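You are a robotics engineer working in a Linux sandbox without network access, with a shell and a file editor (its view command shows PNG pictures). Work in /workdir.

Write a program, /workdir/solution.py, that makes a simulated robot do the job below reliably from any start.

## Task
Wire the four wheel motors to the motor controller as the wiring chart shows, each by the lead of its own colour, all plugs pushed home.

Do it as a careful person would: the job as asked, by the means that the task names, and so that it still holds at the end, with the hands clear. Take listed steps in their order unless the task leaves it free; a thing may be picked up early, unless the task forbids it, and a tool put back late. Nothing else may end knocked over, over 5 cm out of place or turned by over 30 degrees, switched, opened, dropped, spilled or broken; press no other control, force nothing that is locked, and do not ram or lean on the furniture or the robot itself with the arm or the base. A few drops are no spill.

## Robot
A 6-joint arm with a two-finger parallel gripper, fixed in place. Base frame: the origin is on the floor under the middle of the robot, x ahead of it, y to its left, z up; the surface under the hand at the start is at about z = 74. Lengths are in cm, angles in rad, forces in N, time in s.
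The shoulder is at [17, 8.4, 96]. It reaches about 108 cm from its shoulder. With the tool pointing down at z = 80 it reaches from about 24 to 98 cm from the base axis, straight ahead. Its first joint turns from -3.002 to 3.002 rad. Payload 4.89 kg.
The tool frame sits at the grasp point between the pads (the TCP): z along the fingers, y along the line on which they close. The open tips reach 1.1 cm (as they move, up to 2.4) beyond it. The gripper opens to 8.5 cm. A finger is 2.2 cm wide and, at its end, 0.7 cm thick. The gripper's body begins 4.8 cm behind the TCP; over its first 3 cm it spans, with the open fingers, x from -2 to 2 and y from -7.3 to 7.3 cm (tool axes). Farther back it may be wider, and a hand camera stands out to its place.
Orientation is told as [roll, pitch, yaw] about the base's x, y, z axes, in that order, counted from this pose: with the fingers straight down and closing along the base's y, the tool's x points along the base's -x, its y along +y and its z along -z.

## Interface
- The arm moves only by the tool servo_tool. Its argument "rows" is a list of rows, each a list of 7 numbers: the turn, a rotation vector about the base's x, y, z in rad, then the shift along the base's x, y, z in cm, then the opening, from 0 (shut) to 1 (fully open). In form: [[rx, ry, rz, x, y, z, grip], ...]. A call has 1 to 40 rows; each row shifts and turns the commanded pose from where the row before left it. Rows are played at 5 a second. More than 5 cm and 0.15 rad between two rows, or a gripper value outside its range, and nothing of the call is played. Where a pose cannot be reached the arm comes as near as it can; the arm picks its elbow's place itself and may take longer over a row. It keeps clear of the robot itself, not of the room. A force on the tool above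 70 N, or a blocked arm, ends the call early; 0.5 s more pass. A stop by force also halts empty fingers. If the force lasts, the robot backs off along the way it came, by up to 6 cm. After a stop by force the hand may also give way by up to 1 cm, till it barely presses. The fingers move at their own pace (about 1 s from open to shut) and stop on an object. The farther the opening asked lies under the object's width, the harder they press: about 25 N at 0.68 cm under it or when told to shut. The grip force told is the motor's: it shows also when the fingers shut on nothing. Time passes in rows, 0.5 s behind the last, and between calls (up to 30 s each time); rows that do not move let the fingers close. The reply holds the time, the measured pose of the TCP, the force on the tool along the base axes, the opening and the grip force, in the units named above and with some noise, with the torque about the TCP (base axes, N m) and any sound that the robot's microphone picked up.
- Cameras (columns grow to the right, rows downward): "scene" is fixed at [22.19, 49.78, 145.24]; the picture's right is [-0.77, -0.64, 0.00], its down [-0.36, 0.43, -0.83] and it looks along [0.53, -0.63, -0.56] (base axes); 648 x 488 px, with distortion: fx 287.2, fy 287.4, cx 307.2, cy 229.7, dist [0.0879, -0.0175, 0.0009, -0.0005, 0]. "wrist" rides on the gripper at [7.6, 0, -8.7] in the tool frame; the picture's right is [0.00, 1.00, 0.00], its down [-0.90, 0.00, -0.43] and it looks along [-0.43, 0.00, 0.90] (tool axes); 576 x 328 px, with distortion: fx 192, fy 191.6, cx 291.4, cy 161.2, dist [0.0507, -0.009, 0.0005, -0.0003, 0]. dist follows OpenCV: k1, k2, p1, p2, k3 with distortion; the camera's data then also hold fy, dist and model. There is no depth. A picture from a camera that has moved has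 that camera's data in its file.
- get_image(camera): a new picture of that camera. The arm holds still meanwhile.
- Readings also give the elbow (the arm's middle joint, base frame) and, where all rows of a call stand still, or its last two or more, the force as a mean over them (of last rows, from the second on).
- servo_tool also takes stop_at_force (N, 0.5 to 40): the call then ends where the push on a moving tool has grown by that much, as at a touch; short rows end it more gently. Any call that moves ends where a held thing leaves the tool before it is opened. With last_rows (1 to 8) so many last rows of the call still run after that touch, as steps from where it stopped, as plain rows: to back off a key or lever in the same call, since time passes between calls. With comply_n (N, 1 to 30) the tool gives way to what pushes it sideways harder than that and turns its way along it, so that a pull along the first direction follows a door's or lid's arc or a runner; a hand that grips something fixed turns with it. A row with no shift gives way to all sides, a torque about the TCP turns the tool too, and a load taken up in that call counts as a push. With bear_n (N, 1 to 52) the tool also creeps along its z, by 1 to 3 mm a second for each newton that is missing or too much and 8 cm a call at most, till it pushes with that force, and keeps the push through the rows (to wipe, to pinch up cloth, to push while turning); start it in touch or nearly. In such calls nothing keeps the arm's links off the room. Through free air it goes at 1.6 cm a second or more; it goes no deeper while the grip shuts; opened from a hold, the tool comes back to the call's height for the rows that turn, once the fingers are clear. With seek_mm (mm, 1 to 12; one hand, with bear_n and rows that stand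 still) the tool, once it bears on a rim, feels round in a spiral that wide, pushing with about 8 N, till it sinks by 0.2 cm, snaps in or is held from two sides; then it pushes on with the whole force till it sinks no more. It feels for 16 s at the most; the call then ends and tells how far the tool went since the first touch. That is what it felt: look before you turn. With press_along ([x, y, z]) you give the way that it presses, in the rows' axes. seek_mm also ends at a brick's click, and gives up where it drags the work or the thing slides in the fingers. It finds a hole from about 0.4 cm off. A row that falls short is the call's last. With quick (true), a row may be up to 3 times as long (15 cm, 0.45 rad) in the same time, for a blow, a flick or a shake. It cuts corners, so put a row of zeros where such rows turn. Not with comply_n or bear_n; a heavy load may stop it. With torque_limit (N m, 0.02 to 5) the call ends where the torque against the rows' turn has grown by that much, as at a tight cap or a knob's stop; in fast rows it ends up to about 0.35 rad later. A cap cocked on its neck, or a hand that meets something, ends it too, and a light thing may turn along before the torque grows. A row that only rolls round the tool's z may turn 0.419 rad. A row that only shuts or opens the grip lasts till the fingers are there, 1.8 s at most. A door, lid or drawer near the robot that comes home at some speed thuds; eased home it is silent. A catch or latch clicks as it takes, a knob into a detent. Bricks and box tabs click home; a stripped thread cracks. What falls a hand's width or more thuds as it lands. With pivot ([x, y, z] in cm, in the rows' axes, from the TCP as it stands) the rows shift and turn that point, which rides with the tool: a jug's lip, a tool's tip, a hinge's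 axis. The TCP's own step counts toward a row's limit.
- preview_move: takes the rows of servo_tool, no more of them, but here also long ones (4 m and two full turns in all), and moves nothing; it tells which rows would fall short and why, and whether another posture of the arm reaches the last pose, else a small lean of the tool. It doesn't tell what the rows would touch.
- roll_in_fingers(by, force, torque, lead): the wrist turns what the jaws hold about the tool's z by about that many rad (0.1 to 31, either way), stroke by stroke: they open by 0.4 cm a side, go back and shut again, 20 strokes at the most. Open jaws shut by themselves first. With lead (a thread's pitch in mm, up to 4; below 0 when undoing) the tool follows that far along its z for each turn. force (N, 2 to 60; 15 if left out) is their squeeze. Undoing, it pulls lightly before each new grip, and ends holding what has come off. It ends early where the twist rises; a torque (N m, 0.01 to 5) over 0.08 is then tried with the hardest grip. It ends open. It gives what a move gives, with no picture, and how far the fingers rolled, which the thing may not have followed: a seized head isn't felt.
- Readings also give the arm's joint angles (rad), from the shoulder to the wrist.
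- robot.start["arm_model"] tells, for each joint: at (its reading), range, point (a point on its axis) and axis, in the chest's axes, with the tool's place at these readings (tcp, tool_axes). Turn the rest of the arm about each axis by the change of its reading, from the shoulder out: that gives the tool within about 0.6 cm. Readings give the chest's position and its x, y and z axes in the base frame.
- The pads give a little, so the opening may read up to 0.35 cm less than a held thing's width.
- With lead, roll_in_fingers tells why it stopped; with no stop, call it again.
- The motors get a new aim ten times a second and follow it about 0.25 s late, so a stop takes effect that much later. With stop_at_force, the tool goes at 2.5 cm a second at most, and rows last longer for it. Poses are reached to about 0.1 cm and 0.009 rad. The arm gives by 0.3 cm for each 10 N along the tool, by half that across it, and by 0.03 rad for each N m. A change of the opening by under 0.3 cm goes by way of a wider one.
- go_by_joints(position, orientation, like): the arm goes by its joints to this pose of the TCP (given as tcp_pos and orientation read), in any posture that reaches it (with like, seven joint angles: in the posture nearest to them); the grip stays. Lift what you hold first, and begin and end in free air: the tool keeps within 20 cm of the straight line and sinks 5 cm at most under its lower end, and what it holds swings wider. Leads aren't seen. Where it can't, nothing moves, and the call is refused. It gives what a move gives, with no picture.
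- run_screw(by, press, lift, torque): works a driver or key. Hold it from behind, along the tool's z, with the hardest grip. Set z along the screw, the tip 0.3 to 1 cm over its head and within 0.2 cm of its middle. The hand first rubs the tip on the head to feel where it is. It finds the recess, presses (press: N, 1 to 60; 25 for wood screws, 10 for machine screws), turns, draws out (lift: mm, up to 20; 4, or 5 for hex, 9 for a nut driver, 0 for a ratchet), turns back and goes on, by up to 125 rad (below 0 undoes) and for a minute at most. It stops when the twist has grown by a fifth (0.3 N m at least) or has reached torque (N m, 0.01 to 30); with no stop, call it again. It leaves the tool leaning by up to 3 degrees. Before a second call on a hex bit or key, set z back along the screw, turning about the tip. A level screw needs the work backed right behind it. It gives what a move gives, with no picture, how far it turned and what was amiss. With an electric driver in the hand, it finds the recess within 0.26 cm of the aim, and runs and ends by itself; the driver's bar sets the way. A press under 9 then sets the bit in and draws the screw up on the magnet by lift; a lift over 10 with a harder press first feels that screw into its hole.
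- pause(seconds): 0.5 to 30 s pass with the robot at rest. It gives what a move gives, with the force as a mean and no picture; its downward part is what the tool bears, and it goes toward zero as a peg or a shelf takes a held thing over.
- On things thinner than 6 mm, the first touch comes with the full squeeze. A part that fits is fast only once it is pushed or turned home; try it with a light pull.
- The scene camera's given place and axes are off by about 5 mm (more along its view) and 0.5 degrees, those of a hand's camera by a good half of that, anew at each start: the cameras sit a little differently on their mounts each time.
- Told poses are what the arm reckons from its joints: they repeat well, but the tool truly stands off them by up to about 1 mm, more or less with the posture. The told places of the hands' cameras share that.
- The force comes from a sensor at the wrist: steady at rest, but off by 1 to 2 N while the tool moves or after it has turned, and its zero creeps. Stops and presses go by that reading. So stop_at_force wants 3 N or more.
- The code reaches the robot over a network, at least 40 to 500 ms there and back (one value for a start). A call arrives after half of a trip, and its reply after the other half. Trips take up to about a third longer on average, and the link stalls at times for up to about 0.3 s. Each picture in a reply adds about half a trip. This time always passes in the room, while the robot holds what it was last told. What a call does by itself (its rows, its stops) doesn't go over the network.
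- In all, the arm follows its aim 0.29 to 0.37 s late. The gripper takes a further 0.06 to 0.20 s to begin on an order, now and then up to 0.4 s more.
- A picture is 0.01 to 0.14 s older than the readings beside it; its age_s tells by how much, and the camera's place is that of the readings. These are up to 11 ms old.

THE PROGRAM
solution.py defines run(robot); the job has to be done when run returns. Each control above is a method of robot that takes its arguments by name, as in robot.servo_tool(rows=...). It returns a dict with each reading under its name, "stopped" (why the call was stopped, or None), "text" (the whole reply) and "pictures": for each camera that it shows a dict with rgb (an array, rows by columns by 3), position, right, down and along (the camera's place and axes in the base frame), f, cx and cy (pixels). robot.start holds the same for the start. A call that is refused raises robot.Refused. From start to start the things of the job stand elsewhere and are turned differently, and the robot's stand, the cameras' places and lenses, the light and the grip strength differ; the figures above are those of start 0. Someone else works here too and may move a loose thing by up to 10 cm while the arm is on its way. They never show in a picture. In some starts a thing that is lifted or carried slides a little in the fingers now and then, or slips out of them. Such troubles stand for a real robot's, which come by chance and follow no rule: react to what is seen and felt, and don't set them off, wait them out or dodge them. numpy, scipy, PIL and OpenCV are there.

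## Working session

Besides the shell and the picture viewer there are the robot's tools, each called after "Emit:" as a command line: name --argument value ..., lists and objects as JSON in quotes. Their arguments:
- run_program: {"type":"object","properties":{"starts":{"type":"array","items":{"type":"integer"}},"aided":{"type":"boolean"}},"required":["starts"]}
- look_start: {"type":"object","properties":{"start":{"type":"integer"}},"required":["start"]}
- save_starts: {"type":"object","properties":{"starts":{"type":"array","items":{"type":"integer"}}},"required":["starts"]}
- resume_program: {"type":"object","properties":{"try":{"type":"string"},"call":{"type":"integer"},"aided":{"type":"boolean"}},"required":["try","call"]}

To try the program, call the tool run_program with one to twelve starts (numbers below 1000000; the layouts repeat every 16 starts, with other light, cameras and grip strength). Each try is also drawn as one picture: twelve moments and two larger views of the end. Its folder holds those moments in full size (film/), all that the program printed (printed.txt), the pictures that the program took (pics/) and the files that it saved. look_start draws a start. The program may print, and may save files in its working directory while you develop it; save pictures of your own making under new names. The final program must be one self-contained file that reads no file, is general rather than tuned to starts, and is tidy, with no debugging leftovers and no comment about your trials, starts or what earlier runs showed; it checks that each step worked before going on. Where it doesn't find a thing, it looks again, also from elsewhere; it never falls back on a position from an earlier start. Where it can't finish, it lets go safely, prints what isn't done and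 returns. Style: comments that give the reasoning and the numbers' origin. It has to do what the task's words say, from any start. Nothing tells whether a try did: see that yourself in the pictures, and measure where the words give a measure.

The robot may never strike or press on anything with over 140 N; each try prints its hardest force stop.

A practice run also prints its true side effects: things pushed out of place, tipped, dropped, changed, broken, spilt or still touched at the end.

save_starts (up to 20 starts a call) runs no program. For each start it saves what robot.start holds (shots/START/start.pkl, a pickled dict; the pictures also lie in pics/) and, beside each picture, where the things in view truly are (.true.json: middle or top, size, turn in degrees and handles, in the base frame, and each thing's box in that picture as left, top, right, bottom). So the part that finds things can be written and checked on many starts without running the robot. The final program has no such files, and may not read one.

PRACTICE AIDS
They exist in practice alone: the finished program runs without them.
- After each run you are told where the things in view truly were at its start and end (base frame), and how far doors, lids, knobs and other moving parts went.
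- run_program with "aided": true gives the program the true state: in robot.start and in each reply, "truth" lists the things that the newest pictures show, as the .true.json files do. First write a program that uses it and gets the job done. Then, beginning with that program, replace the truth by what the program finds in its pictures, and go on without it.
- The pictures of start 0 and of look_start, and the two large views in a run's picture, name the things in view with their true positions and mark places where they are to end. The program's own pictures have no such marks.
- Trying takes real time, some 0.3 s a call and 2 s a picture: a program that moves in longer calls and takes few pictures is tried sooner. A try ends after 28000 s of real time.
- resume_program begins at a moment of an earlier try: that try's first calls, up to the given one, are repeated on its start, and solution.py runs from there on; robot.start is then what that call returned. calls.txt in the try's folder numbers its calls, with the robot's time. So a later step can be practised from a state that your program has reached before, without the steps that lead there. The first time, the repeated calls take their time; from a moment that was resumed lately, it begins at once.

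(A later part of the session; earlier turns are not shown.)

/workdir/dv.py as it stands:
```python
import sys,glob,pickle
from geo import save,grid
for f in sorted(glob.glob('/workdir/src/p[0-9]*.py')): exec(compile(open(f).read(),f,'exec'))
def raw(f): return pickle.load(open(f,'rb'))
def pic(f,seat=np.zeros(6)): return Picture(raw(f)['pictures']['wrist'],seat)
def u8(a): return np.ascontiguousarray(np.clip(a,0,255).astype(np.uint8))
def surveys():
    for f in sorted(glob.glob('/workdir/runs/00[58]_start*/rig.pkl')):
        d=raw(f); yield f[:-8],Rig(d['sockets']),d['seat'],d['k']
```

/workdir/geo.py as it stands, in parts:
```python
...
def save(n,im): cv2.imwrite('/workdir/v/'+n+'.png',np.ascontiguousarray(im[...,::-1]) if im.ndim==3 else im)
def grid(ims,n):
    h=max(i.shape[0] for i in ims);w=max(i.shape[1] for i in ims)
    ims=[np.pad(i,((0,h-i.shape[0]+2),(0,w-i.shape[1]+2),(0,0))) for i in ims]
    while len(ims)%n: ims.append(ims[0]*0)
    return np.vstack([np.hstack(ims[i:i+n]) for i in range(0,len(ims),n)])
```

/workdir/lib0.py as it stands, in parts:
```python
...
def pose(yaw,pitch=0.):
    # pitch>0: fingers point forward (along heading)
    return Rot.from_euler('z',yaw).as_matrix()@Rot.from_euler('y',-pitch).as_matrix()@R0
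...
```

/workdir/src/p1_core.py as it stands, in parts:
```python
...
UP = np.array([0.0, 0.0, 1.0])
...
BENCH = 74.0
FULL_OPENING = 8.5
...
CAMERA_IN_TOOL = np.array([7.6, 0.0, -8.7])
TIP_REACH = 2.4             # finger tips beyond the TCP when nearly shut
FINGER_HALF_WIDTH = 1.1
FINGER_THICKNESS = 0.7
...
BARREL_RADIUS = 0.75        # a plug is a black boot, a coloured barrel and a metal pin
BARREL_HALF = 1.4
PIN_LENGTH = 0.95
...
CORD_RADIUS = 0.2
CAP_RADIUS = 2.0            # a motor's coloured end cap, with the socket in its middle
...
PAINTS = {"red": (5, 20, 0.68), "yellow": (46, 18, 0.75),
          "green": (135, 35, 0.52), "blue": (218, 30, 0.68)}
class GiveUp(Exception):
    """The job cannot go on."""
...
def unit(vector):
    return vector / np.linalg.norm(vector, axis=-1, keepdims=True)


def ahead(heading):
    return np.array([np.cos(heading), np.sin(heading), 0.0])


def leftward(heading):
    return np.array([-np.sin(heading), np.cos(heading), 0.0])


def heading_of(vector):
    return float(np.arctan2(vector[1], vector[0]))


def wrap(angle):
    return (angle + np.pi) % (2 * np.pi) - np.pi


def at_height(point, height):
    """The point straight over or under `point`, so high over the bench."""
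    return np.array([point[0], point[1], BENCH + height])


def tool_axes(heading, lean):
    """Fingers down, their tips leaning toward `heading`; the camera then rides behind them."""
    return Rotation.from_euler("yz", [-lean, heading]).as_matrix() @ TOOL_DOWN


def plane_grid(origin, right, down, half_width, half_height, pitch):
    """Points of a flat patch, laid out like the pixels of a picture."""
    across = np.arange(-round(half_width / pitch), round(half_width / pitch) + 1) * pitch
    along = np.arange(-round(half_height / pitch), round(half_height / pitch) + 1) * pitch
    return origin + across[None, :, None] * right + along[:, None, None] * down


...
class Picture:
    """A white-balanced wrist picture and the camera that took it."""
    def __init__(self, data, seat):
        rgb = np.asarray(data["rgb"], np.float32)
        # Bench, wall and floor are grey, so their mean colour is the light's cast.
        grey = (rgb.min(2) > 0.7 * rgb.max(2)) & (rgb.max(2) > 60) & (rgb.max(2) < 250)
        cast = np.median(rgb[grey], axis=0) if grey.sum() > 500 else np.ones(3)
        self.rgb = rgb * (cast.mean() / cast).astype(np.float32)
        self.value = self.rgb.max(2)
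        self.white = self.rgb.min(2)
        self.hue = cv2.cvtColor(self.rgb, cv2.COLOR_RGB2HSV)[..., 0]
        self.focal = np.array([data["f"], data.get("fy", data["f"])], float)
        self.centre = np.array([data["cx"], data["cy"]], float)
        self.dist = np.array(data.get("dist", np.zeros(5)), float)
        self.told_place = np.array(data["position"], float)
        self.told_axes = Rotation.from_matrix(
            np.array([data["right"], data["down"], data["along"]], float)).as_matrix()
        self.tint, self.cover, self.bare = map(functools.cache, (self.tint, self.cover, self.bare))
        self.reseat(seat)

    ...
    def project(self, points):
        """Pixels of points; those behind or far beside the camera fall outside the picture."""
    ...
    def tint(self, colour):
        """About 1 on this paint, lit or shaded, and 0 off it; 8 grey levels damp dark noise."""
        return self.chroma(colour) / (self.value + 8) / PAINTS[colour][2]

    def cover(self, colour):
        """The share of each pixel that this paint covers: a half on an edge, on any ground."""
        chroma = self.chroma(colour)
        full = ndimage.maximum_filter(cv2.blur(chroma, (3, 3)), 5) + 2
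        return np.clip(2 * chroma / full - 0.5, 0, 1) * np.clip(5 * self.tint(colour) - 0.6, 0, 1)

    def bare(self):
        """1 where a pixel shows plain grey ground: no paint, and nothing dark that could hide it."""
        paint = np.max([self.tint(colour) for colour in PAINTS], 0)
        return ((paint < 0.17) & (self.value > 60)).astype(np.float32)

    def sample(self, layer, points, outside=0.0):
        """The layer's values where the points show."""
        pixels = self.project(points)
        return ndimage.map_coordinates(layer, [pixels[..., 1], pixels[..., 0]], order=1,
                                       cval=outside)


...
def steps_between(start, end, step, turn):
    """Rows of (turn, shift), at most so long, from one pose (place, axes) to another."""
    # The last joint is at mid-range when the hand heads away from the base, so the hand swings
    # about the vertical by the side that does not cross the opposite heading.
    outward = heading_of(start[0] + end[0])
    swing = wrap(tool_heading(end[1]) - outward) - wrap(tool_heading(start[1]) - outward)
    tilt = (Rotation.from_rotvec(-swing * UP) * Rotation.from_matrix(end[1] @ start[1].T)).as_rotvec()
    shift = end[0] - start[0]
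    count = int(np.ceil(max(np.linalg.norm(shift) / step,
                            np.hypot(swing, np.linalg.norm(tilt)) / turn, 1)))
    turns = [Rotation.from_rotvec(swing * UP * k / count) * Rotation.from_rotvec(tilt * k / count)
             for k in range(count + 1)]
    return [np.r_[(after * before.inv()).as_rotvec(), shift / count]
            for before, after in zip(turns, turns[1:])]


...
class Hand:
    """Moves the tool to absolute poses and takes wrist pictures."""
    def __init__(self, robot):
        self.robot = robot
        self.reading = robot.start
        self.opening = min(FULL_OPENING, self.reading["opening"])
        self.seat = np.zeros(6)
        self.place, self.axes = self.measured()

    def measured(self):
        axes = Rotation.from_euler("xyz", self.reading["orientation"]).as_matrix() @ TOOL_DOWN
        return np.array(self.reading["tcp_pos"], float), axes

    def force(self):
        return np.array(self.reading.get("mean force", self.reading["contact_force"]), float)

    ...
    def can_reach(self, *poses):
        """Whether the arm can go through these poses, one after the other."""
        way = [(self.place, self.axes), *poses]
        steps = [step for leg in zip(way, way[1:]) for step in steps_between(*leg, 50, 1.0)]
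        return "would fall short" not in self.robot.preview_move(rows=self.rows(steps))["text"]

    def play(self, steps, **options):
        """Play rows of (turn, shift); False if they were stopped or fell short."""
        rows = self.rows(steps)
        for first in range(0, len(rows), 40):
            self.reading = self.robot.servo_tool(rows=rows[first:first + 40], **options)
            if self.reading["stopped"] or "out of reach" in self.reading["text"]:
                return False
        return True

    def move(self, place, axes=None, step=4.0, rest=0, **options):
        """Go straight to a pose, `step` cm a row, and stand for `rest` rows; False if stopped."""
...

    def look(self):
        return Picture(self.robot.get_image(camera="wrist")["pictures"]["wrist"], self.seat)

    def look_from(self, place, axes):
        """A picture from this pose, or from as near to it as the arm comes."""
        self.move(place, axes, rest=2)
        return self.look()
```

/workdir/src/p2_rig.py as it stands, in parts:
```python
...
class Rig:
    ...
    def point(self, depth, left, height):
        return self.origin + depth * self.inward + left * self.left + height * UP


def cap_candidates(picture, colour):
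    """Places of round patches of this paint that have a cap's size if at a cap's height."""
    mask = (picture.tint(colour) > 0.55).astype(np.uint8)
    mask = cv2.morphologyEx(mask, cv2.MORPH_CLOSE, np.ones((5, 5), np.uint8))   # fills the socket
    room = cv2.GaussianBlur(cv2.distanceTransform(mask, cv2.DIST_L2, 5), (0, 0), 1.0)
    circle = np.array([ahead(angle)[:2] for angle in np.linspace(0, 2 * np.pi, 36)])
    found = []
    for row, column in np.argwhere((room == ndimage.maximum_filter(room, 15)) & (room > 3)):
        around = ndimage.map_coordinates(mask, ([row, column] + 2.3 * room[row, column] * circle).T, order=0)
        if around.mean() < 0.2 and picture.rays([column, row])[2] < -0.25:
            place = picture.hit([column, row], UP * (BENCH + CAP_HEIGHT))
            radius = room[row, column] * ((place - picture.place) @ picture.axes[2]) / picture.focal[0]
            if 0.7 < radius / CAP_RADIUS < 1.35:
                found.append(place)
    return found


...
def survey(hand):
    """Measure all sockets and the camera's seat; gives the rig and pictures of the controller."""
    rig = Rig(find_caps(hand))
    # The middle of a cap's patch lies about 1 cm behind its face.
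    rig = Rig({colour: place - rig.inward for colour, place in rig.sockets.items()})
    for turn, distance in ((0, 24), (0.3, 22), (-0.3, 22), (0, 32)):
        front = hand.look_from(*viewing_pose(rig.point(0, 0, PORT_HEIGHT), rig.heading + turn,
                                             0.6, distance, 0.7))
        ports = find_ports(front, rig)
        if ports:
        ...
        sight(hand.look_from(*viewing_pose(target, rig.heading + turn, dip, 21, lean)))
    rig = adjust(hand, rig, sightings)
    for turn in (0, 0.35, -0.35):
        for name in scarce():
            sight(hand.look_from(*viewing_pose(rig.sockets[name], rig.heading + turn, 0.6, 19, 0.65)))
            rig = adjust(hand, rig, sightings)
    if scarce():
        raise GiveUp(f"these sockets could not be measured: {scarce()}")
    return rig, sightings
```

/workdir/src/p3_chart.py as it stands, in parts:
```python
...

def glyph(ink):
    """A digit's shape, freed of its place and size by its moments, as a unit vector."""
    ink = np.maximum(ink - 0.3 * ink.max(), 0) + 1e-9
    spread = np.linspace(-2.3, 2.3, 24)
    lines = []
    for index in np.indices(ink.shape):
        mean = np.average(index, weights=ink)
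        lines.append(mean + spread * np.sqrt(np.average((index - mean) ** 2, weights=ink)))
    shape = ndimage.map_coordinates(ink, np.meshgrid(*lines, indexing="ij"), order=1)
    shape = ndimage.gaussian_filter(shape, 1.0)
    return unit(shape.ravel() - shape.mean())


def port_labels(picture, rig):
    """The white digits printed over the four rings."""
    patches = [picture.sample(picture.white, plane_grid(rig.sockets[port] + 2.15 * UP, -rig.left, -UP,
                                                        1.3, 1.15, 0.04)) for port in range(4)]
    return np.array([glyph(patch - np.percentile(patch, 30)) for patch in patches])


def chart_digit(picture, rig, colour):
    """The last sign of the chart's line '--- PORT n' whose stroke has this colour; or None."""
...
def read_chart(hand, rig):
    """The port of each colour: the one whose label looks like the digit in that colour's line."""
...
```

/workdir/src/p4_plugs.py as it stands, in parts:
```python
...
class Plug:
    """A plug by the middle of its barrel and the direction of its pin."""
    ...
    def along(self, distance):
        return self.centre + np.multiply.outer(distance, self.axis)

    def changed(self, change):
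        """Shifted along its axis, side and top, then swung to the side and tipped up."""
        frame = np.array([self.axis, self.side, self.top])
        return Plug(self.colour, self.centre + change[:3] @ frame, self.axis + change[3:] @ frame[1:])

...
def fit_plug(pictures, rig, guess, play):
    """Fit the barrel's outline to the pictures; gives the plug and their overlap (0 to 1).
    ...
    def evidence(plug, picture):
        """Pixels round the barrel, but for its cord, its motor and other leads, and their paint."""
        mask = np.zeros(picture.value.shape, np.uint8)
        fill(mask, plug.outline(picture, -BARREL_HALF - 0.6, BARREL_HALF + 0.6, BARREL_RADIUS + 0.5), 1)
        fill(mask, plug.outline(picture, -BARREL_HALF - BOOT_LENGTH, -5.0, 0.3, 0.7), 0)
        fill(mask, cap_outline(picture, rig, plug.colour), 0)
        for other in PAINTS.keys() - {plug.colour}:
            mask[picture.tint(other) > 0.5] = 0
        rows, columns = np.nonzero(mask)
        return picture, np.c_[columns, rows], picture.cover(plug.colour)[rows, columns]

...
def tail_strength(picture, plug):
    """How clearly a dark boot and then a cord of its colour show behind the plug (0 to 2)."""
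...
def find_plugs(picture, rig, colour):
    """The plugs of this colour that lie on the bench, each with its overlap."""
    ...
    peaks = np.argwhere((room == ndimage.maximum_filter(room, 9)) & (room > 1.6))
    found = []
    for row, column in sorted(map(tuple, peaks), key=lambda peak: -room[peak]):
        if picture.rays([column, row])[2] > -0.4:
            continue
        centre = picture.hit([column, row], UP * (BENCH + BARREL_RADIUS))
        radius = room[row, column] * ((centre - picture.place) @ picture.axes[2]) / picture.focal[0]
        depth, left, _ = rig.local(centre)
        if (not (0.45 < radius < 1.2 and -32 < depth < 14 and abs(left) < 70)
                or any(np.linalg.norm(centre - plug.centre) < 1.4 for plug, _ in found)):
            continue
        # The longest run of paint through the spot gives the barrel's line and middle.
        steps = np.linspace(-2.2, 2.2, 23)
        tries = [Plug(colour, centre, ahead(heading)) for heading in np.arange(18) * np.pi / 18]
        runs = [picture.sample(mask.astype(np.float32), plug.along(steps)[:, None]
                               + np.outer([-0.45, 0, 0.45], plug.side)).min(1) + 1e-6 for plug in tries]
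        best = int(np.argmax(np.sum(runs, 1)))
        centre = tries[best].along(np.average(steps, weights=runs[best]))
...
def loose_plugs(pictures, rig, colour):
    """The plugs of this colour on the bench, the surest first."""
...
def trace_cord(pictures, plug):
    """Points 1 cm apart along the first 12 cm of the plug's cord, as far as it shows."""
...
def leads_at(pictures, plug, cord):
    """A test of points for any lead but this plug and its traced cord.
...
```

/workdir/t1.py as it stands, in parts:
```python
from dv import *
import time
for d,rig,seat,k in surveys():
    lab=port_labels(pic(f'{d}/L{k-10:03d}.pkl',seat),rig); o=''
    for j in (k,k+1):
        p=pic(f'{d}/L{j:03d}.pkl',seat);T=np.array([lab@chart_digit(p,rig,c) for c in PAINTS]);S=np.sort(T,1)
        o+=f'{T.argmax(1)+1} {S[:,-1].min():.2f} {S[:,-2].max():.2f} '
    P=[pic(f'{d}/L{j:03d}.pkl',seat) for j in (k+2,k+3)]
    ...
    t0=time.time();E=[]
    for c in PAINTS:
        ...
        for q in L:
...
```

View /workdir/v/a.png

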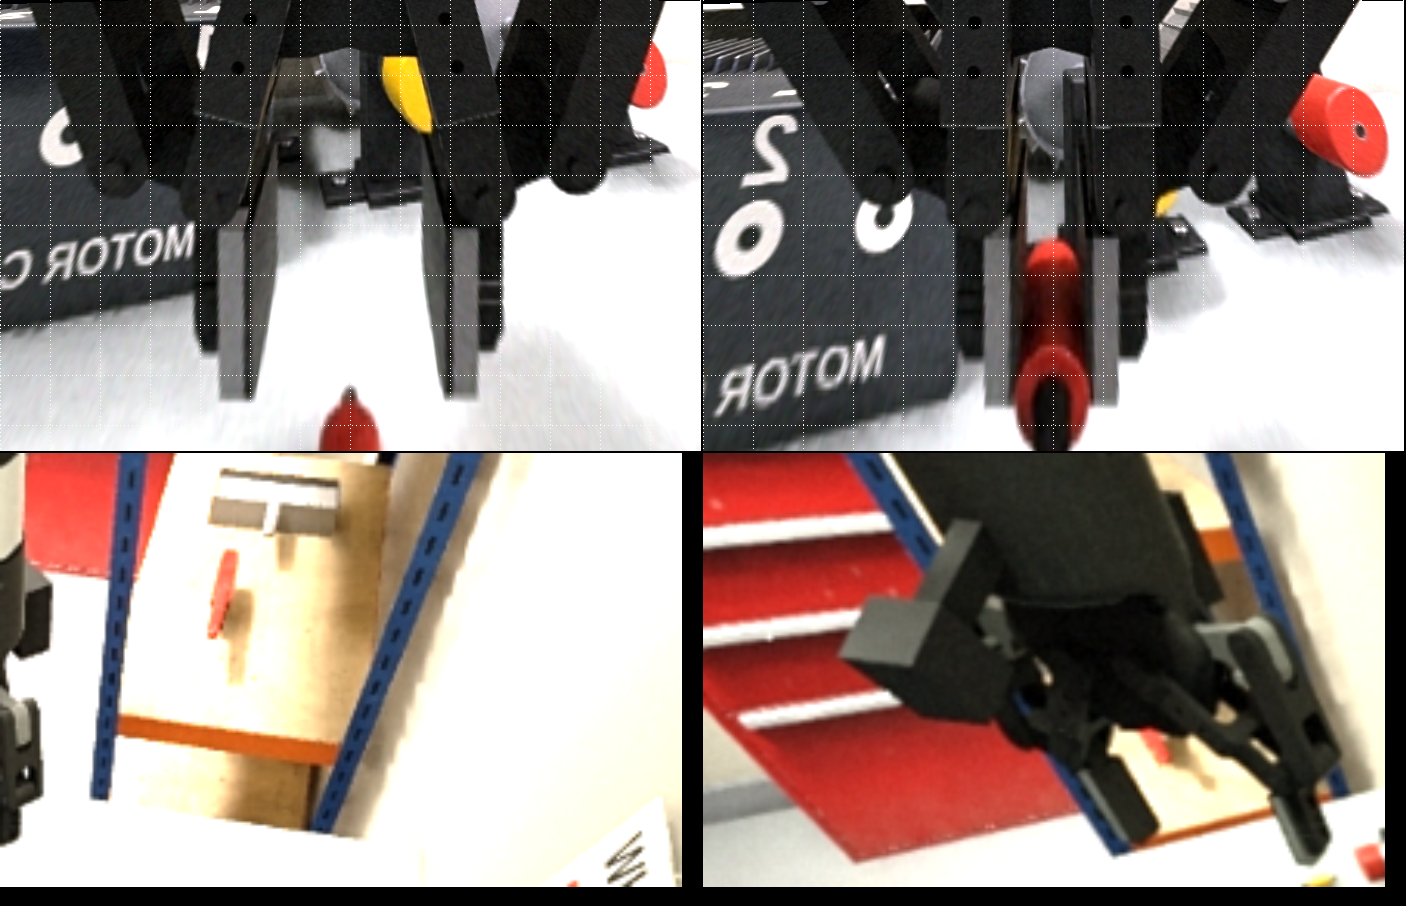

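```bash
cd /workdir && python3 -c "
from dv import *
import dv
ims=[];og=dv.glyph
def g2(ink):
    r=og(ink);a=cv2.resize(u8(ink/ink.max()*255),(56,56));ims.append(np.dstack([np.vstack([a,cv2.resize(u8(r.reshape(24,24)*1500+100),(56,56))])]*3));return r
dv.glyph=g2
for d,rig,seat,k in list(surveys())[5:]:
    lab=port_labels(pic(f'{d}/L{k-10:03d}.pkl',seat),rig)
    for j in (k,k+1):
        p=pic(f'{d}/L{j:03d}.pkl',seat);[chart_digit(p,rig,c) for c in PAINTS]
A=grid(ims,24);ims=[]
for f in sorted(glob.glob('runs/003_start0/L*.pkl')):
    if any(k in f for k in ('lift','pre.')):
        p=pic(f)
        for L in (p.rgb*1.5,np.dstack([p.tint('red')*200]*3),np.dstack([p.cover('red')*255]*3)):
            ims.append(cv2.resize(u8(L)[::-1,::-1][105:170,268:306],None,fx=3,fy=3,interpolation=0))
save('a',np.vstack([A,grid(ims,12)]))
"
```

```text
(no output)
```

View /workdir/v/a.png

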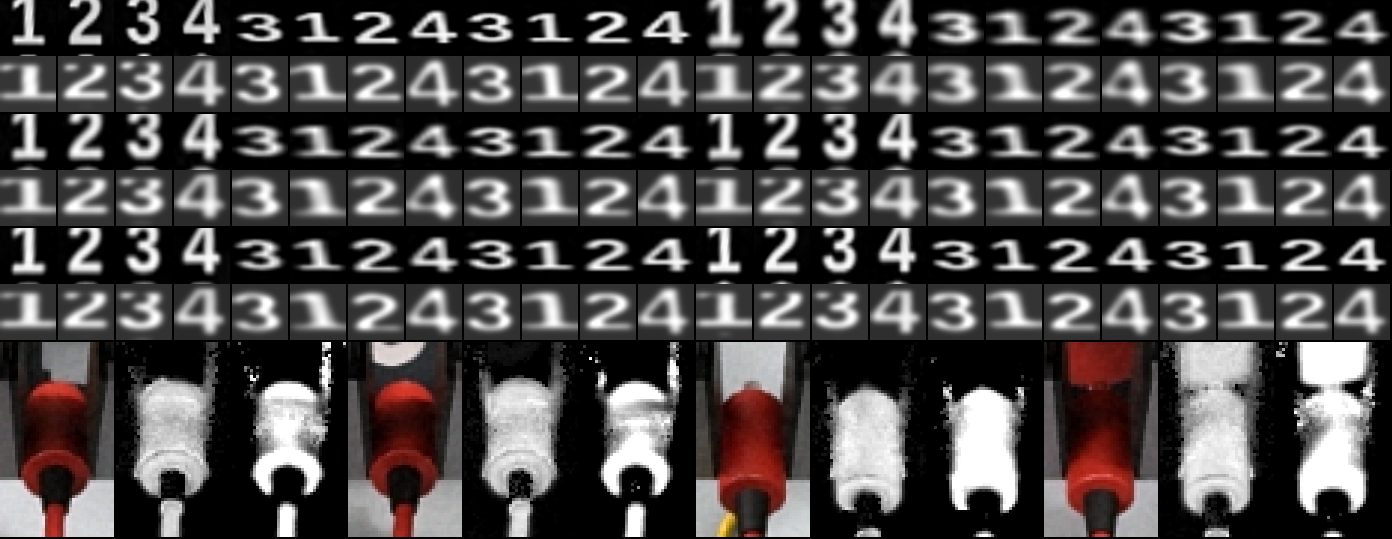

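```bash
cd /workdir && python3 - <<'EOF'
s=open('src/p3_chart.py').read()
a=s.index('def glyph');b=s.index('def port_labels')
s=s[:a]+'''def glyph(ink):
    """A digit's shape, freed of its place, size and slant by its moments, as a unit vector."""
    ink = np.clip(ink - 0.3 * ink.max(), 0, 0.45 * ink.max()) + 1e-9
    pixels = np.indices(ink.shape).reshape(2, -1)
    middle = np.average(pixels, 1, ink.ravel())
    stretch = np.linalg.cholesky(np.cov(pixels, aweights=ink.ravel()) + np.eye(2))
    square = np.mgrid[-2.3:2.3:24j, -2.3:2.3:24j]
    shape = ndimage.map_coordinates(ink, middle[:, None, None] + np.tensordot(stretch, square, 1), order=1)
    shape = ndimage.gaussian_filter(shape, 1.0)
    return unit(shape.ravel() - shape.mean())


'''+s[b:]
s=s.replace("2.15 * UP","2.35 * UP").replace("1.3, 1.15, 0.04","1.3, 1.25, 0.04")
open('src/p3_chart.py','w').write(s)
s=open('src/p1_core.py').read()
a=s.index('    def cover');b=s.index('    def bare')
s=s[:a]+s[b:]
s=s.replace("self.tint, self.cover, self.bare = map(functools.cache, (self.tint, self.cover, self.bare))","self.tint, self.bare = functools.cache(self.tint), functools.cache(self.bare)")
s=s.replace("        self.seat = np.zeros(6)\n","        self.seat = np.zeros(6)     # the camera's mounting error, see Picture.reseat\n        self.heard = \"\"\n")
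s=s.replace('''            if self.reading["stopped"] or''','''            self.heard += str(self.reading.get("heard", ""))
            if self.reading["stopped"] or''')
s=s.replace('''    def look(self):''','''    def press(self, direction, force, **options):
        """Creep along `direction` until the tool pushes with this force."""
        self.play([np.zeros(6)] * 6, bear_n=force, press_along=list(map(float, direction)), **options)
        self.place, self.axes = self.measured()

    def look(self):''')
s=s.replace("    outward = heading_of(start[0] + end[0])\n","    outward = heading_of(start[0] + end[0]) - 0.3\n").replace("""away from the base, so the hand swings
    # about the vertical by the side that does not cross the opposite heading.""","""away from the base (less 0.3 rad for the
    # wrist's side offset), so the hand swings by the side that does not cross the opposite heading.""")
open('src/p1_core.py','w').write(s)
s=open('src/p4_plugs.py').read()
s=s.replace("picture.cover(plug.colour)[rows, columns]","np.clip(2 * picture.tint(plug.colour)[rows, columns] - 0.5, 0, 1)")
s=s.replace('''        if (not (0.45 < radius < 1.2 and -32 < depth < 14 and abs(left) < 70)
''','''        around = centre + 2.6 * np.array([ahead(angle) for angle in np.arange(24) * np.pi / 12])
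        on_bench = (-28 < depth < 14 and abs(left) < 70 and picture.sample(mask, around).mean() < 0.25
                    and picture.sample(picture.bare(), around).mean() > 0.2)
        if (not (on_bench and 0.45 < radius < 1.2)
''')
open('src/p4_plugs.py','w').write(s)
s=open('src/p2_rig.py').read()
s=s.replace('''

def cap_candidates''','''
    def clearance(self, points):
        """The least distance of the points from the rig, the chart and the plugs in their sockets."""
        # Boxes as (depth from, depth to, middle to the left, half width, top), by triangulation.
        boxes = [(0, 13, 0, 10, 9.1), (3, 13, 0, 8, 10.6),      # controller and its fins
                 (10, 30, 0, 22, 42), (17, 40, 0, 200, 200)]    # chart and wall
        for name, place in self.sockets.items():
            depth, left, height = self.local(place)
            if name in PAINTS:                                  # cap, bracket, foot and wheel
                boxes += [(depth, depth + 5, left, CAP_RADIUS, height + CAP_RADIUS),
                          (depth + 3.8, depth + 9, left, 2.7, 8.7), (depth + 3.3, depth + 8, left, 5.1, 0.7),
                          (depth + 9, depth + 17, left, 5.9, 12)]
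            if name in self.plugged:
                boxes.append((depth - 4, depth, left, BARREL_RADIUS, height + BARREL_RADIUS))
        near, far, left, half, top = np.array(boxes).T
        local = self.local(points)[:, None]
        beyond = np.maximum(np.c_[near, left - half, 0 * top] - local, local - np.c_[far, left + half, top])
        return np.linalg.norm(np.maximum(beyond, 0), axis=2).min()


def cap_candidates''',1)
s=s.replace("gives the rig and pictures of the controller","gives the rig").replace("    return rig, sightings\n","    return rig\n")
open('src/p2_rig.py','w').write(s)
EOF
cat > src/p5_job.py <<'EOF'

# ---------------------------------------------------------------- choosing a grip

HOVER = 12.0                # finger tips this high over the bench pass over the whole rig
CARRY_HEIGHT = 9.0          # a carried plug passes over the plugged leads, at most 6.8 high
STANDOFF = 4.5              # from here on the way to a socket is straight and level
NOSE = BARREL_HALF + PIN_LENGTH
LEAN = 0.15                 # keeps the knuckles off the controller and the pin in sight


def hand_body(place, axes, opening):
    """Points that outline the gripper, its camera and the wrist at this pose."""
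    # Along the tool's z: half the width, and how far the outside stands beyond the pad's face.
    stations = [-24, -12, -10, -7.8, -6, -3, -1.9, -1.3, 0, 1.5, TIP_REACH]
    widths = [6.5, 6.5, 3.8, 3.8, 2, 2, 1.4, 1.4, 1.1, 1.1, FINGER_HALF_WIDTH]
    backs = [5.4, 5.4, 5.4, 5.4, 5.2, 3.7, 3.2, 1.45, 1.15, 1.15, FINGER_THICKNESS]
    z = np.union1d(stations, np.arange(-12, 2))[:, None, None]
    x = np.interp(z, stations, widths) * np.linspace(-1, 1, 3)[:, None]
    y = (np.interp(z, stations, backs) + opening / 2) * np.linspace(-1, 1, 11)
    gripper = np.stack(np.broadcast_arrays(x, y, z), -1).reshape(-1, 3)
    camera = np.mgrid[5.5:10.5:3j, -5.5:5.5:7j, -12:-7.3:2j].reshape(3, -1).T
    return place + np.vstack([gripper, camera]) @ axes.T


class Grip:
    """A way to pinch something at `spot`, with the lowest corner of the tips `floor` over the bench."""

    def __init__(self, spot, heading, lean, opening, floor):
        self.spot, self.heading, self.opening = spot, heading, opening
        self.axes = tool_axes(heading, lean)
        tips = at_height(spot, floor + FINGER_HALF_WIDTH * abs(np.sin(lean)))
        self.place = tips - TIP_REACH * self.axes[:, 2]
        self.cost = 0.0

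    def back(self, distance):
        return self.place - distance * self.axes[:, 2]

    def fits(self, rig):
        return rig.clearance(hand_body(self.place, self.axes, self.opening)) > 0.5

    def leads_in_way(self, taken, half_length):
        """The share of the fingers' ground that other leads cover: on the bench, and above it."""
        ground = plane_grid(at_height(self.spot, 0), ahead(self.heading), leftward(self.heading),
                            half_length, self.opening / 2 + FINGER_THICKNESS + 0.1, 0.2)
        layers = taken(ground + np.arange(CORD_RADIUS, 7, 0.25)[:, None, None, None] * UP)
        return layers[:4].any(0).mean(), layers[4:].any(0).mean()


def cheapest(hand, grips):
    """The cheapest of these grips that the arm reaches; or None."""
    for grip in sorted(grips, key=lambda grip: grip.cost)[:25]:
        if hand.can_reach((grip.back(HOVER), grip.axes), (grip.place, grip.axes)):
            return grip
    return None


def barrel_grips(rig, plug, taken):
    """Grips on the barrel that leave its front free; a cost over 1 means a lead hangs in the way."""
    grips = []
    for opening in (3.2, 2.3):
        # The pads end some 0.6 cm behind the barrel's face, so they never meet the socket's face.
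        ways = [Grip(plug.along(-0.3), plug.heading, lean, opening, 0.13) for lean in (LEAN, 0.03, 0.33)]
        low, high = ways[0].leads_in_way(taken, 1.9)
        for grip, cost in zip(ways, (0, 0.15, 0.25)):
            grip.cost = cost + 0.05 * (3.2 - opening) + min(2 * low, 0.6) + 20 * high
        grips += [grip for grip in ways if grip.fits(rig)]
    return grips


def cord_grips(rig, cord, taken):
    """Grips on the cord; the nearer to the plug, the better the plug follows."""
    grips = []
    for index in range(1, len(cord) - 1):
        line = heading_of(cord[index - 1] - cord[index + 1])
        ways = [Grip(cord[index], line + turn, lean, 1.7, 0.08) for turn in (0, np.pi) for lean in (0.03, 0.25)]
        low, high = ways[0].leads_in_way(taken, 1.4)
        for grip, cost in zip(ways, (0, 0.15, 0, 0.15)):
            grip.cost = cost + 0.1 * index + 10 * low + 20 * high + 0.2 * abs(wrap(grip.heading - rig.heading))
        grips += [grip for grip in ways if grip.fits(rig)]
    return grips


# ---------------------------------------------------------------- the job

class Job:
    """Takes one plug after another to its socket, looking over the bench anew before each."""

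    def __init__(self, hand, rig, chart):
        self.hand, self.rig = hand, rig
        self.colours = {name: colour for colour, port in chart.items() for name in (colour, port)}
        self.failures = dict.fromkeys(self.colours, 0)
        self.held = None        # the plug in the fingers, in the tool's frame

    def open_sockets(self, colour=None):
        return [name for name, own in self.colours.items()
                if name not in self.rig.plugged and colour in (None, own)]

    def seated(self, name):
        """Where this socket's plug is when it is home."""
        return Plug(self.colours[name], self.rig.sockets[name] - BARREL_HALF * self.rig.inward, self.rig.inward)

    # ---- looking

    def look_down(self, depth, left, height):
        """A picture of the bench with the camera there, or as near as the arm can get it."""
        axes = tool_axes(self.rig.heading, 0.1)
        depth = min(depth, -9.0)    # keeps the wrist in front of the chart
        for share in np.linspace(1, 0, 9):
            place = self.rig.point(-9 + share * (depth + 9), share * left, height) - axes @ CAMERA_IN_TOOL
            if self.hand.can_reach((place, axes)):
                break
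        return self.hand.look_from(place, axes)

    def overview(self, wide):
        """Pictures of the whole bench; staggered, so that they also tell how high a lead hangs."""
        spots = [(-19, -32), (-27, 0), (-19, 32)]
        if wide:
            spots = [(-14, -50), (-30, -36), (-12, -20), (-22, 0), (-12, 20), (-30, 36), (-14, 50)]
        if self.rig.local(self.hand.place)[1] > 0:
            spots.reverse()
        self.hand.opening = FULL_OPENING
        return [self.look_down(depth, left, 32) for depth, left in spots]

    def close_look(self, plug):
        """The plug as two near pictures show it (None if it is gone), and those pictures."""
        depth, left, _ = self.rig.local(plug.centre)
        pictures = [self.look_down(depth - 13, left - 6, 22.5), self.look_down(depth - 5, left + 6, 22.5)]
        for found in loose_plugs(pictures, self.rig, plug.colour):
            if np.linalg.norm(found.centre - plug.centre) < 1.5:
                # It may rest on another lead, so its height and tilt are fitted as well.
                return fit_plug(pictures, self.rig, found, (0.5, 0.5, 0.15, 0.3, 0.05))[0], pictures
        return None, pictures

    def gap(self, name, pictures):
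        """How far the plug stands out of this socket; None if it is not there."""
        home = self.seated(name)
        plug, overlap = fit_plug(pictures, self.rig, home, (0.5, 0.05, 0.03, 0.03, 0.02))
        return (home.centre - plug.centre) @ home.axis if overlap > 0.5 else None

    def choices(self, pictures, wide):
        """Each loose plug with its socket and a cost; the cheapest is to be taken first."""
        rig, found = self.rig, []
        for colour in PAINTS:
            names = sorted(self.open_sockets(colour), key=lambda name: rig.sockets[name] @ rig.left)
            plugs = loose_plugs(pictures, rig, colour)[:len(names)] if names else []
            if len(plugs) < len(names) and not wide:
                continue
            # Left plug to left socket, so that the lead is not twisted into a loop.
            plugs.sort(key=lambda plug: plug.centre @ rig.left)
            if len(plugs) == 1:
                names.sort(key=lambda name: np.linalg.norm(rig.sockets[name] - plugs[0].centre))
            for plug, mate, name in zip(plugs, plugs[::-1], names):
                grips = barrel_grips(rig, plug, leads_at(pictures, plug, trace_cord(pictures, plug)))
                # Leads will gather in front of the controller, so plugs that lie there go first.
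                # One under another lead waits, as does one that would drag its mate far along.
                stretch = np.linalg.norm(rig.sockets[name] - mate.centre) - np.linalg.norm(plug.centre - mate.centre)
                cost = (np.linalg.norm(plug.centre - rig.origin) + 25 * self.failures[name]
                        + 30 * min([grip.cost for grip in grips] + [2 if grips else 0])
                        + (2 * max(stretch - 8, 0) if mate is not plug else 0))
                found.append((cost, plug, name))
        return sorted(found, key=lambda choice: choice[0])

    # ---- handling

    def pinch(self, grip, least, most):
        """Go down and shut; True if the fingers then hold something of a width in this range."""
        hand = self.hand
        hand.opening = grip.opening
        if hand.move(grip.back(HOVER), grip.axes) and hand.move(grip.back(2.5), step=2.0, rest=3):
            unloaded = hand.force()
            hand.move(grip.place, step=0.25, rest=2, stop_at_force=4)
            # A tip may have come down on a cord. The arm gives 0.03 cm a newton: take that back.
            load = (hand.force() - unloaded) @ UP
            if load > 1.5:
                hand.move(hand.place + (0.05 + 0.03 * load) * UP)
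            if np.linalg.norm(hand.place - grip.place) < 0.45 and least < hand.grip(0) < most:
                return True
        self.let_go()
        return False

    def let_go(self):
        """Open just enough to pass between plugged neighbours and draw back along the fingers."""
        hand = self.hand
        hand.grip(max(2.6, hand.reading["opening"] + 0.5))
        self.held = None
        rise = max(BENCH + HOVER + TIP_REACH - hand.place[2], 0)
        if not hand.move(hand.place - rise * hand.axes[:, 2], step=2.0, rest=1):
            hand.move(at_height(hand.place, HOVER + TIP_REACH), step=2.0)

    def way_out(self, plug):
        """The shift that takes a plug straight out from beside or under the rig."""
        depth = self.rig.local(plug.along([-NOSE, NOSE]))[:, 0].max()
        return -max(depth + 2.0, 0) * self.rig.inward

    def draw_clear(self, plug, cord, taken):
        """Draw a plug that cannot be gripped where it lies to a free spot, by its cord."""
        hand, rig = self.hand, self.rig
        grip = cheapest(hand, cord_grips(rig, cord, taken))
        if grip is None or grip.cost > 3.5:
            return False
        anchors = [mate.along(-4) for mate in rig.plugged.values() if mate.colour == plug.colour]

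        def cost(shift):
            moved = Plug(plug.colour, plug.centre + shift, plug.axis)
            depth = rig.local(moved.centre)[0]
            around = Grip(moved.centre, moved.heading, 0, 5.0, 0).leads_in_way(taken, 3.0)
            taut = sum(max(np.linalg.norm(grip.spot + shift - anchor)
                           - max(np.linalg.norm(grip.spot - anchor), 18), 0) for anchor in anchors)
            # A cord pulls well and pushes badly; the bench ends 26 cm in front of the rig.
            return (0.1 * np.linalg.norm(shift) + unit(shift) @ unit(plug.centre - grip.spot)
                    + 4 * around[0] + 12 * around[1] + 0.3 * taut + max(depth + 5.5, -21 - depth, 0))

        shifts = [length * ahead(angle) for length in (4, 6.5, 9, 12) for angle in np.arange(12) * np.pi / 6]
        lifted = grip.place + 0.7 * UP
        shift = next((shift for shift in sorted(shifts, key=cost)[:12]
                      if hand.can_reach((lifted, grip.axes), (lifted + shift, grip.axes))), None)
        if shift is None or not self.pinch(grip, 0.04, 1.0):
            return False
        drawn = hand.move(lifted, step=0.5) and hand.move(lifted + shift, step=0.5, stop_at_force=6)
        hand.move(hand.place - 0.4 * UP, step=0.2, stop_at_force=4)
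        self.let_go()
        return drawn

    def in_hand(self):
        """The held plug in the base frame."""
        place, axes = self.hand.measured()
        return Plug(self.held.colour, place + axes @ self.held.centre, axes @ self.held.axis)

    def hold(self, plug):
        """Note that the fingers hold this plug; the pads centre it and turn it their way."""
        place, axes = self.hand.measured()
        self.held = Plug(plug.colour, (plug.centre - place) @ axes * [1, 0, 1], plug.axis @ axes * [1, 0, 1])

    def holding(self):
        return abs(self.hand.reading["opening"] - 2 * BARREL_RADIUS) < 0.4

    def pose_for(self, tip):
        """The pose that holds the plug level, square to the rig, with the end of its pin there."""
        axes = tool_axes(self.rig.heading, np.clip(np.arcsin(self.held.axis[2]), 0, 0.55))
        return tip - axes @ self.held.along(NOSE), axes

    def carry(self, name):
        """Lift the plug and bring it in front of its socket; a snagged lead stops the move."""
        hand, rig = self.hand, self.rig
        plug = self.in_hand()
        out = self.way_out(plug)
        wait = rig.sockets[name] - STANDOFF * rig.inward
        way = [(hand.place + out + (BENCH + CARRY_HEIGHT - plug.centre[2]) * UP, hand.axes),
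               self.pose_for(at_height(wait, CARRY_HEIGHT)), self.pose_for(wait)]
        if out.any():
            way = [(hand.place + 0.8 * UP, hand.axes), (hand.place + out + 1.5 * UP, hand.axes)] + way
        # 6 N is over the sensor's 2 N of drift and under what draws a plug from its socket.
        return all(hand.move(*pose, step=1.5, stop_at_force=6) and self.holding() for pose in way)

    def check_hold(self, play):
        """See where the plug sits in the fingers now; False if it cannot be pushed in like this."""
        plug, overlap = fit_plug([self.hand.look()], self.rig, self.in_hand(), play)
        if overlap > 0.6:
            self.hold(plug)
        free_front = -self.held.along(BARREL_HALF)[0] - FINGER_HALF_WIDTH
        return self.holding() and overlap > 0.3 and free_front > 0.1 and -0.15 < self.held.axis[2] < 0.6

    def is_fast(self):
        """Try the held plug with a light pull: 0.15 cm of the arm's give make about 4 N."""
        hand, inward = self.hand, self.rig.inward
        rest = hand.place
        hand.move(rest, rest=2)
        slack = hand.force()
        hand.move(rest - 0.15 * inward, rest=3)
        return (hand.force() - slack) @ inward > 1.8

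    def insert(self, name):
        """Push the held plug into its socket; True once it has snapped in or withstands a pull."""
        hand, inward = self.hand, self.rig.inward
        socket = self.rig.sockets[name]
        play = (0.1, 0.05, 0.1, 0, 0.04)
        for search in (3, 6, 8):
            if not self.check_hold(play):
                return False
            mouth, axes = self.pose_for(socket)
            if not hand.move(mouth - 0.8 * inward, axes, step=0.5, stop_at_force=5):
                return False
            hand.heard = ""
            hand.move(mouth + 1.2 * inward, step=0.12, stop_at_force=4)
            touch = (hand.place - mouth) @ inward
            if "snap" not in hand.heard:
                hand.press(inward, 15, seek_mm=search)
            sunk = (hand.place - mouth) @ inward
            if self.holding() and ("snap" in hand.heard or (sunk > 0.6 and self.is_fast())):
                hand.move(hand.place + 0.8 * inward, step=0.08, stop_at_force=10)
                return True
            if not (self.holding() and hand.move(mouth - STANDOFF * inward, axes, step=0.5, rest=2, stop_at_force=6)):
                return False
            # The pin met the face, which tells where the plug sits lengthwise; what the next
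            # picture shows beyond that is a slide up or down.
            self.hold(self.in_hand().changed(np.array([-touch, 0, 0, 0, 0])))
            play = (0.03, 0.05, 0.3, 0, 0.06)
        return False

    def lay_down(self):
        """Put a held plug back on the bench, clear of the rig, and let go."""
        hand = self.hand
        if self.held and self.holding():
            hand.move(hand.place + 2 * self.way_out(self.in_hand()), step=0.5, stop_at_force=6)
            drop = self.in_hand().centre[2] - BENCH - BARREL_RADIUS - 0.1
            hand.move(hand.place - drop * UP, step=0.4, stop_at_force=4)
        self.let_go()

    def press_home(self, name, gap):
        """Take a plug that stands out of its socket by `gap` again and push it in."""
        hand, inward = self.hand, self.rig.inward
        spot = self.seated(name).along(-gap - 0.5)
        grip = Grip(spot, self.rig.heading, LEAN, 2.6, spot[2] - BENCH - 0.8)
        if self.pinch(grip, 1.1, 1.8):
            hand.press(inward, 20, seek_mm=1)
            self.let_go()

    def wire(self, plug, name, pictures):
        """One go at this plug; True if it got into its socket or to a better place."""
        hand, rig = self.hand, self.rig
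        plug, near = self.close_look(plug)
        if plug is None:
            return False
        cord = trace_cord(near, plug)
        taken = leads_at(near + pictures, plug, cord)
        grip = cheapest(hand, barrel_grips(rig, plug, taken))
        # After failures the two ways of dealing with a crowded plug take turns.
        crowded = grip is None or (grip.cost > 1) != (self.failures[name] % 3 == 2)
        if crowded and self.draw_clear(plug, cord, taken):
            return True
        if grip is None or not self.pinch(grip, 1.15, 1.7):
            return False
        self.hold(plug)
        if not (self.carry(name) and self.insert(name)):
            self.lay_down()
            return False
        self.let_go()
        rig.plugged[name] = self.seated(name)
        return self.inspect([name])

    def inspect(self, names):
        """Look at plugged sockets from above; push home what stands out, strike off what is gone."""
        left = np.mean([self.rig.local(self.rig.sockets[name])[1] for name in names])
        doubtful = list(names)
        for count, side in enumerate((0, 5, -5, 0)):
            picture = self.look_down(-9, left + side, 22.5)
            gaps = {name: self.gap(name, [picture]) for name in doubtful}
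            doubtful = [name for name, gap in gaps.items() if gap is None or gap > 0.25]
            if not doubtful:
                return True
            for name in doubtful:
                if gaps[name] is not None and count in (1, 2):
                    self.press_home(name, gaps[name])
        for name in doubtful:
            del self.rig.plugged[name]
        return False

    def work(self):
        """Wire until a last look finds all eight plugs home."""
        motors = sorted(PAINTS, key=lambda colour: self.rig.sockets[colour] @ self.rig.left)
        searches = 0
        for _ in range(30):
            if not self.open_sockets():
                if all([self.inspect(group) for group in (motors[:2], [0, 1, 2, 3], motors[2:])]):
                    return
            pictures = self.overview(wide=searches > 0)
            choices = self.choices(pictures, wide=searches > 0)
            searches = 0 if choices else searches + 1
            if searches > 2:
                raise GiveUp("a plug is nowhere to be seen on the bench")
            if choices:
                _, plug, name = choices[0]
                if not self.wire(plug, name, pictures):
                    self.failures[name] += 1
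        raise GiveUp("too many goes failed")


def run(robot):
    hand, job = Hand(robot), None
    try:
        rig = survey(hand)
        job = Job(hand, rig, read_chart(hand, rig))
        job.work()
        print("All eight plugs are home.")
    except (GiveUp, robot.Refused) as reason:
        missing = job.open_sockets() if job else "all"
        print(f"Not done: {reason}. Sockets without their plug: {missing}")
    if job:
        if hand.opening == 0:
            job.lay_down()
        hand.move(job.rig.point(-14, 0, 26), tool_axes(job.rig.heading, 0.1))
EOF
cat > src/dev.py <<'EOF'


# ======== DEV ========
import pickle,time
np.set_printoptions(precision=2,suppress=True,linewidth=200)
_run=run; _log=open('log.txt','w'); _S={'n':0,'rig':None,'t':0,'truth':None,'ev':[]}
def _p(*a): print('%.0f'%_S['t'],*a,file=_log,flush=True)
def _f(x):
    r=_S['rig']
    if isinstance(x,Plug) and r: return f"{x.colour[0]}{r.local(x.centre)}@{np.degrees(wrap(x.heading-r.heading)):.0f}/{np.degrees(np.arcsin(x.axis[2])):.0f}"
    if isinstance(x,Grip): return f"grip{r.local(x.spot)[:2]} lean{-x.axes[2,0]:.2f} op{x.opening} c{x.cost:.2f}"
    if isinstance(x,(Picture,Job,Hand,Rig)) or callable(x): return ''
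    if isinstance(x,(list,tuple)): return '('+' '.join(filter(None,map(_f,x[:8])))+')' if not (x and isinstance(x[0],(Picture,Grip))) else ''
    if isinstance(x,np.ndarray): return str(x) if x.size<7 else f'arr{len(x)}'
    if isinstance(x,float): return '%.2f'%x
    return str(x)
def _w(o,n):
    f=o[n] if isinstance(o,dict) else getattr(o,n)
    def g(*a,**k):
        r=f(*a,**k)
        if n=='survey': _S['rig']=r; pickle.dump(dict(sockets=r.sockets,seat=a[0].seat,k=_S['n']),open('rig.pkl','wb'))
        _p(f"#{_S['n']}",n,_f(a),'->',_f(r))
        if r is False or n in('press_home','draw_clear'): _S['ev'].append(f"{n}{'' if r is False else '+'}@{_S['n']}")
        return r
    if isinstance(o,dict): o[n]=g
    else: setattr(o,n,g)
for _n in ('survey','read_chart','cheapest'): _w(globals(),_n)
_ch=Job.check_hold
def _ch2(s,*a):
    g=s.in_hand(); r=_ch(s,*a); q=s.in_hand(); T=[t for t in _S['truth'] or [] if t['name']==g.colour+' plug']
    pickle.dump(dict(g=(g.colour,g.centre,g.axis),pose=s.hand.measured()),open(f"H{_S['n']-1:03d}.pkl",'wb'))
    F=np.array([g.axis,g.side,g.top]); o=''
    if T: t=min(T,key=lambda t:np.linalg.norm(t['centre']-g.centre)); o=f"true {F@(t['centre']-g.centre)} tilt {t['tilt']}"
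    _p('   hold: fit',F@(q.centre-g.centre),'tilt %.0f>%.0f'%(np.degrees(g.axis[2]),np.degrees(q.axis[2])),'held',s.held.centre,o); return r
Job.check_hold=_ch2
for _n in ('choices','close_look','gap','pinch','draw_clear','carry','check_hold','is_fast','insert','lay_down','press_home','wire'): _w(Job,_n)
def run(robot):
    class Rb:
        def __getattr__(s,k): return getattr(robot,k)
        def servo_tool(s,**k):
            r=robot.servo_tool(**k); _S['t']=r['time']
            x=[l for l in r['text'].split('\n') if 'reach' in l or 'heard' in l or 'went since' in l]
            if r['stopped'] or x: _p('      st',_S['rig'].local(np.array(r['tcp_pos'])) if _S['rig'] else '',{a:b for a,b in k.items() if a not in('rows','press_along')},(r['stopped'] or '').split(';')[0].replace('the force on the tool changed by as much as was asked','force')[11:70],[l[-110:].replace('the tool went since the first touch','went') for l in x],'op',r['opening'],r.get('mean force',''))
            return r
        def get_image(s,camera):
            r=robot.get_image(camera=camera); _S['truth']=r.get('truth'); pickle.dump(r,open(f"L{_S['n']:03d}.pkl",'wb')); _S['n']+=1; return r
    t=time.process_time(); _run(Rb()); print('cpu %.0f'%(time.process_time()-t),'pics',_S['n'],' '.join(_S['ev']))
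EOF
cat > build.sh <<'EOF'
cd /workdir; cat src/p[0-9]*.py > solution.py; [ "$1" = final ] || cat src/dev.py >> solution.py; python3 -m py_compile solution.py; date
EOF
python3 t1.py; sh build.sh
```

```text
_start0 [3 1 2 4] 0.94 0.74 [3 1 2 4] 0.97 0.77 r2 y2 g2 b2  [0.29 0.27 3.92] [0.14 0.09 0.2 ] 0.5s
_start8 [3 1 2 4] 0.97 0.78 [3 1 2 4] 0.95 0.76 r2 y2 g2 b2  [0.04 0.08 3.37] [-0.   -0.01 -1.13] 0.6s
_start1 [3 1 2 4] 0.98 0.75 [3 1 2 4] 0.99 0.76 r2 y4 g2 b3  [ 13.82  23.58 115.21] [ 1.32 -2.11 -8.68] 0.7s
start10 [3 1 2 4] 0.98 0.76 [3 1 2 4] 0.99 0.77 r0 y2 g2 b2  [0.37 0.24 5.18] [0.22 0.01 1.06] 0.4s
start11 [3 1 2 4] 0.94 0.78 [3 1 2 4] 0.98 0.79 r2 y3 g2 b2  [ 0.34 21.5  73.97] [ 0.18 -2.4  -9.2 ] 0.6s
start12 [3 1 2 4] 0.97 0.75 [3 1 2 4] 0.96 0.78 r2 y3 g2 b2  [10.9   8.37 88.59] [-1.18  0.97  9.99] 1.0s
start14 [3 1 2 4] 0.96 0.89 [3 1 2 4] 0.94 0.85 r2 y2 g2 b2  [0.24 0.26 5.76] [ 0.2   0.03 -1.07] 0.6s
_start2 [3 1 2 4] 0.95 0.83 [3 1 2 4] 0.97 0.79 r2 y2 g1 b2  [0.19 0.1  7.28] [ 0.05 -0.    0.66] 0.6s
_start3 [3 1 2 4] 0.97 0.83 [3 1 2 4] 0.95 0.82 r2 y2 g2 b4  [ 23.44  12.8  105.01] [ 4.35  2.6  21.42] 0.7s
_start6 [3 1 2 4] 0.90 0.80 [3 1 2 4] 0.98 0.77 r2 y2 g2 b2  [0.08 0.09 2.87] [ 0.01 -0.03 -0.29] 0.7s
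_start9 [3 1 2 4] 0.96 0.76 [3 1 2 4] 0.98 0.77 r2 y3 g2 b3  [ 17.04  28.87 129.95] [ 1.36 -1.04 -2.35] 0.6s
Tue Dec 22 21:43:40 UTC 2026
```

```bash
cd /workdir && cat > t2.py <<'EOF'
from dv import *
ims=[]
def crop(p,c,txt):
    u,v=p.project(c);im=cv2.resize(cv2.getRectSubPix(u8(p.rgb*1.3),(70,70),(float(u),float(v)))[::-1,::-1],None,fx=2.4,fy=2.4);cv2.putText(im,txt,(2,160),0,.4,(255,0,255));ims.append(im)
good=[]
for d,rig,seat,k in surveys():
    P=[pic(f'{d}/L{j:03d}.pkl',seat) for j in (k+2,k+3)]
    tr={tuple(t['centre']):t for j in (k+2,k+3) for t in raw(f'{d}/L{j:03d}.pkl')['truth'] if 'plug' in t['name']};got=set()
    for c in PAINTS:
      for p in P:
        for q,ov in find_plugs(p,rig,c):
            t=min(tr,key=lambda t:np.linalg.norm(t-q.centre))
            if np.linalg.norm(t-q.centre)>1: crop(p,q.centre,f'{rig.local(q.centre)[:2].round()} {ov:.2f} {tail_strength(p,q):.1f}')
            else: got.add(t);good.append((ov,tail_strength(p,q)))
    for t in set(tr)-got: crop(min(P,key=lambda p:np.linalg.norm(p.place-t)),np.array(t),f'miss {rig.local(np.array(t))[:2].round()}')
print(np.percentile(good,[0,5,50],axis=0))
save('a',grid(ims,8))
EOF
python3 t2.py
```

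```text
[[0.706 0.832]
 [0.776 1.308]
 [0.861 1.756]]
```

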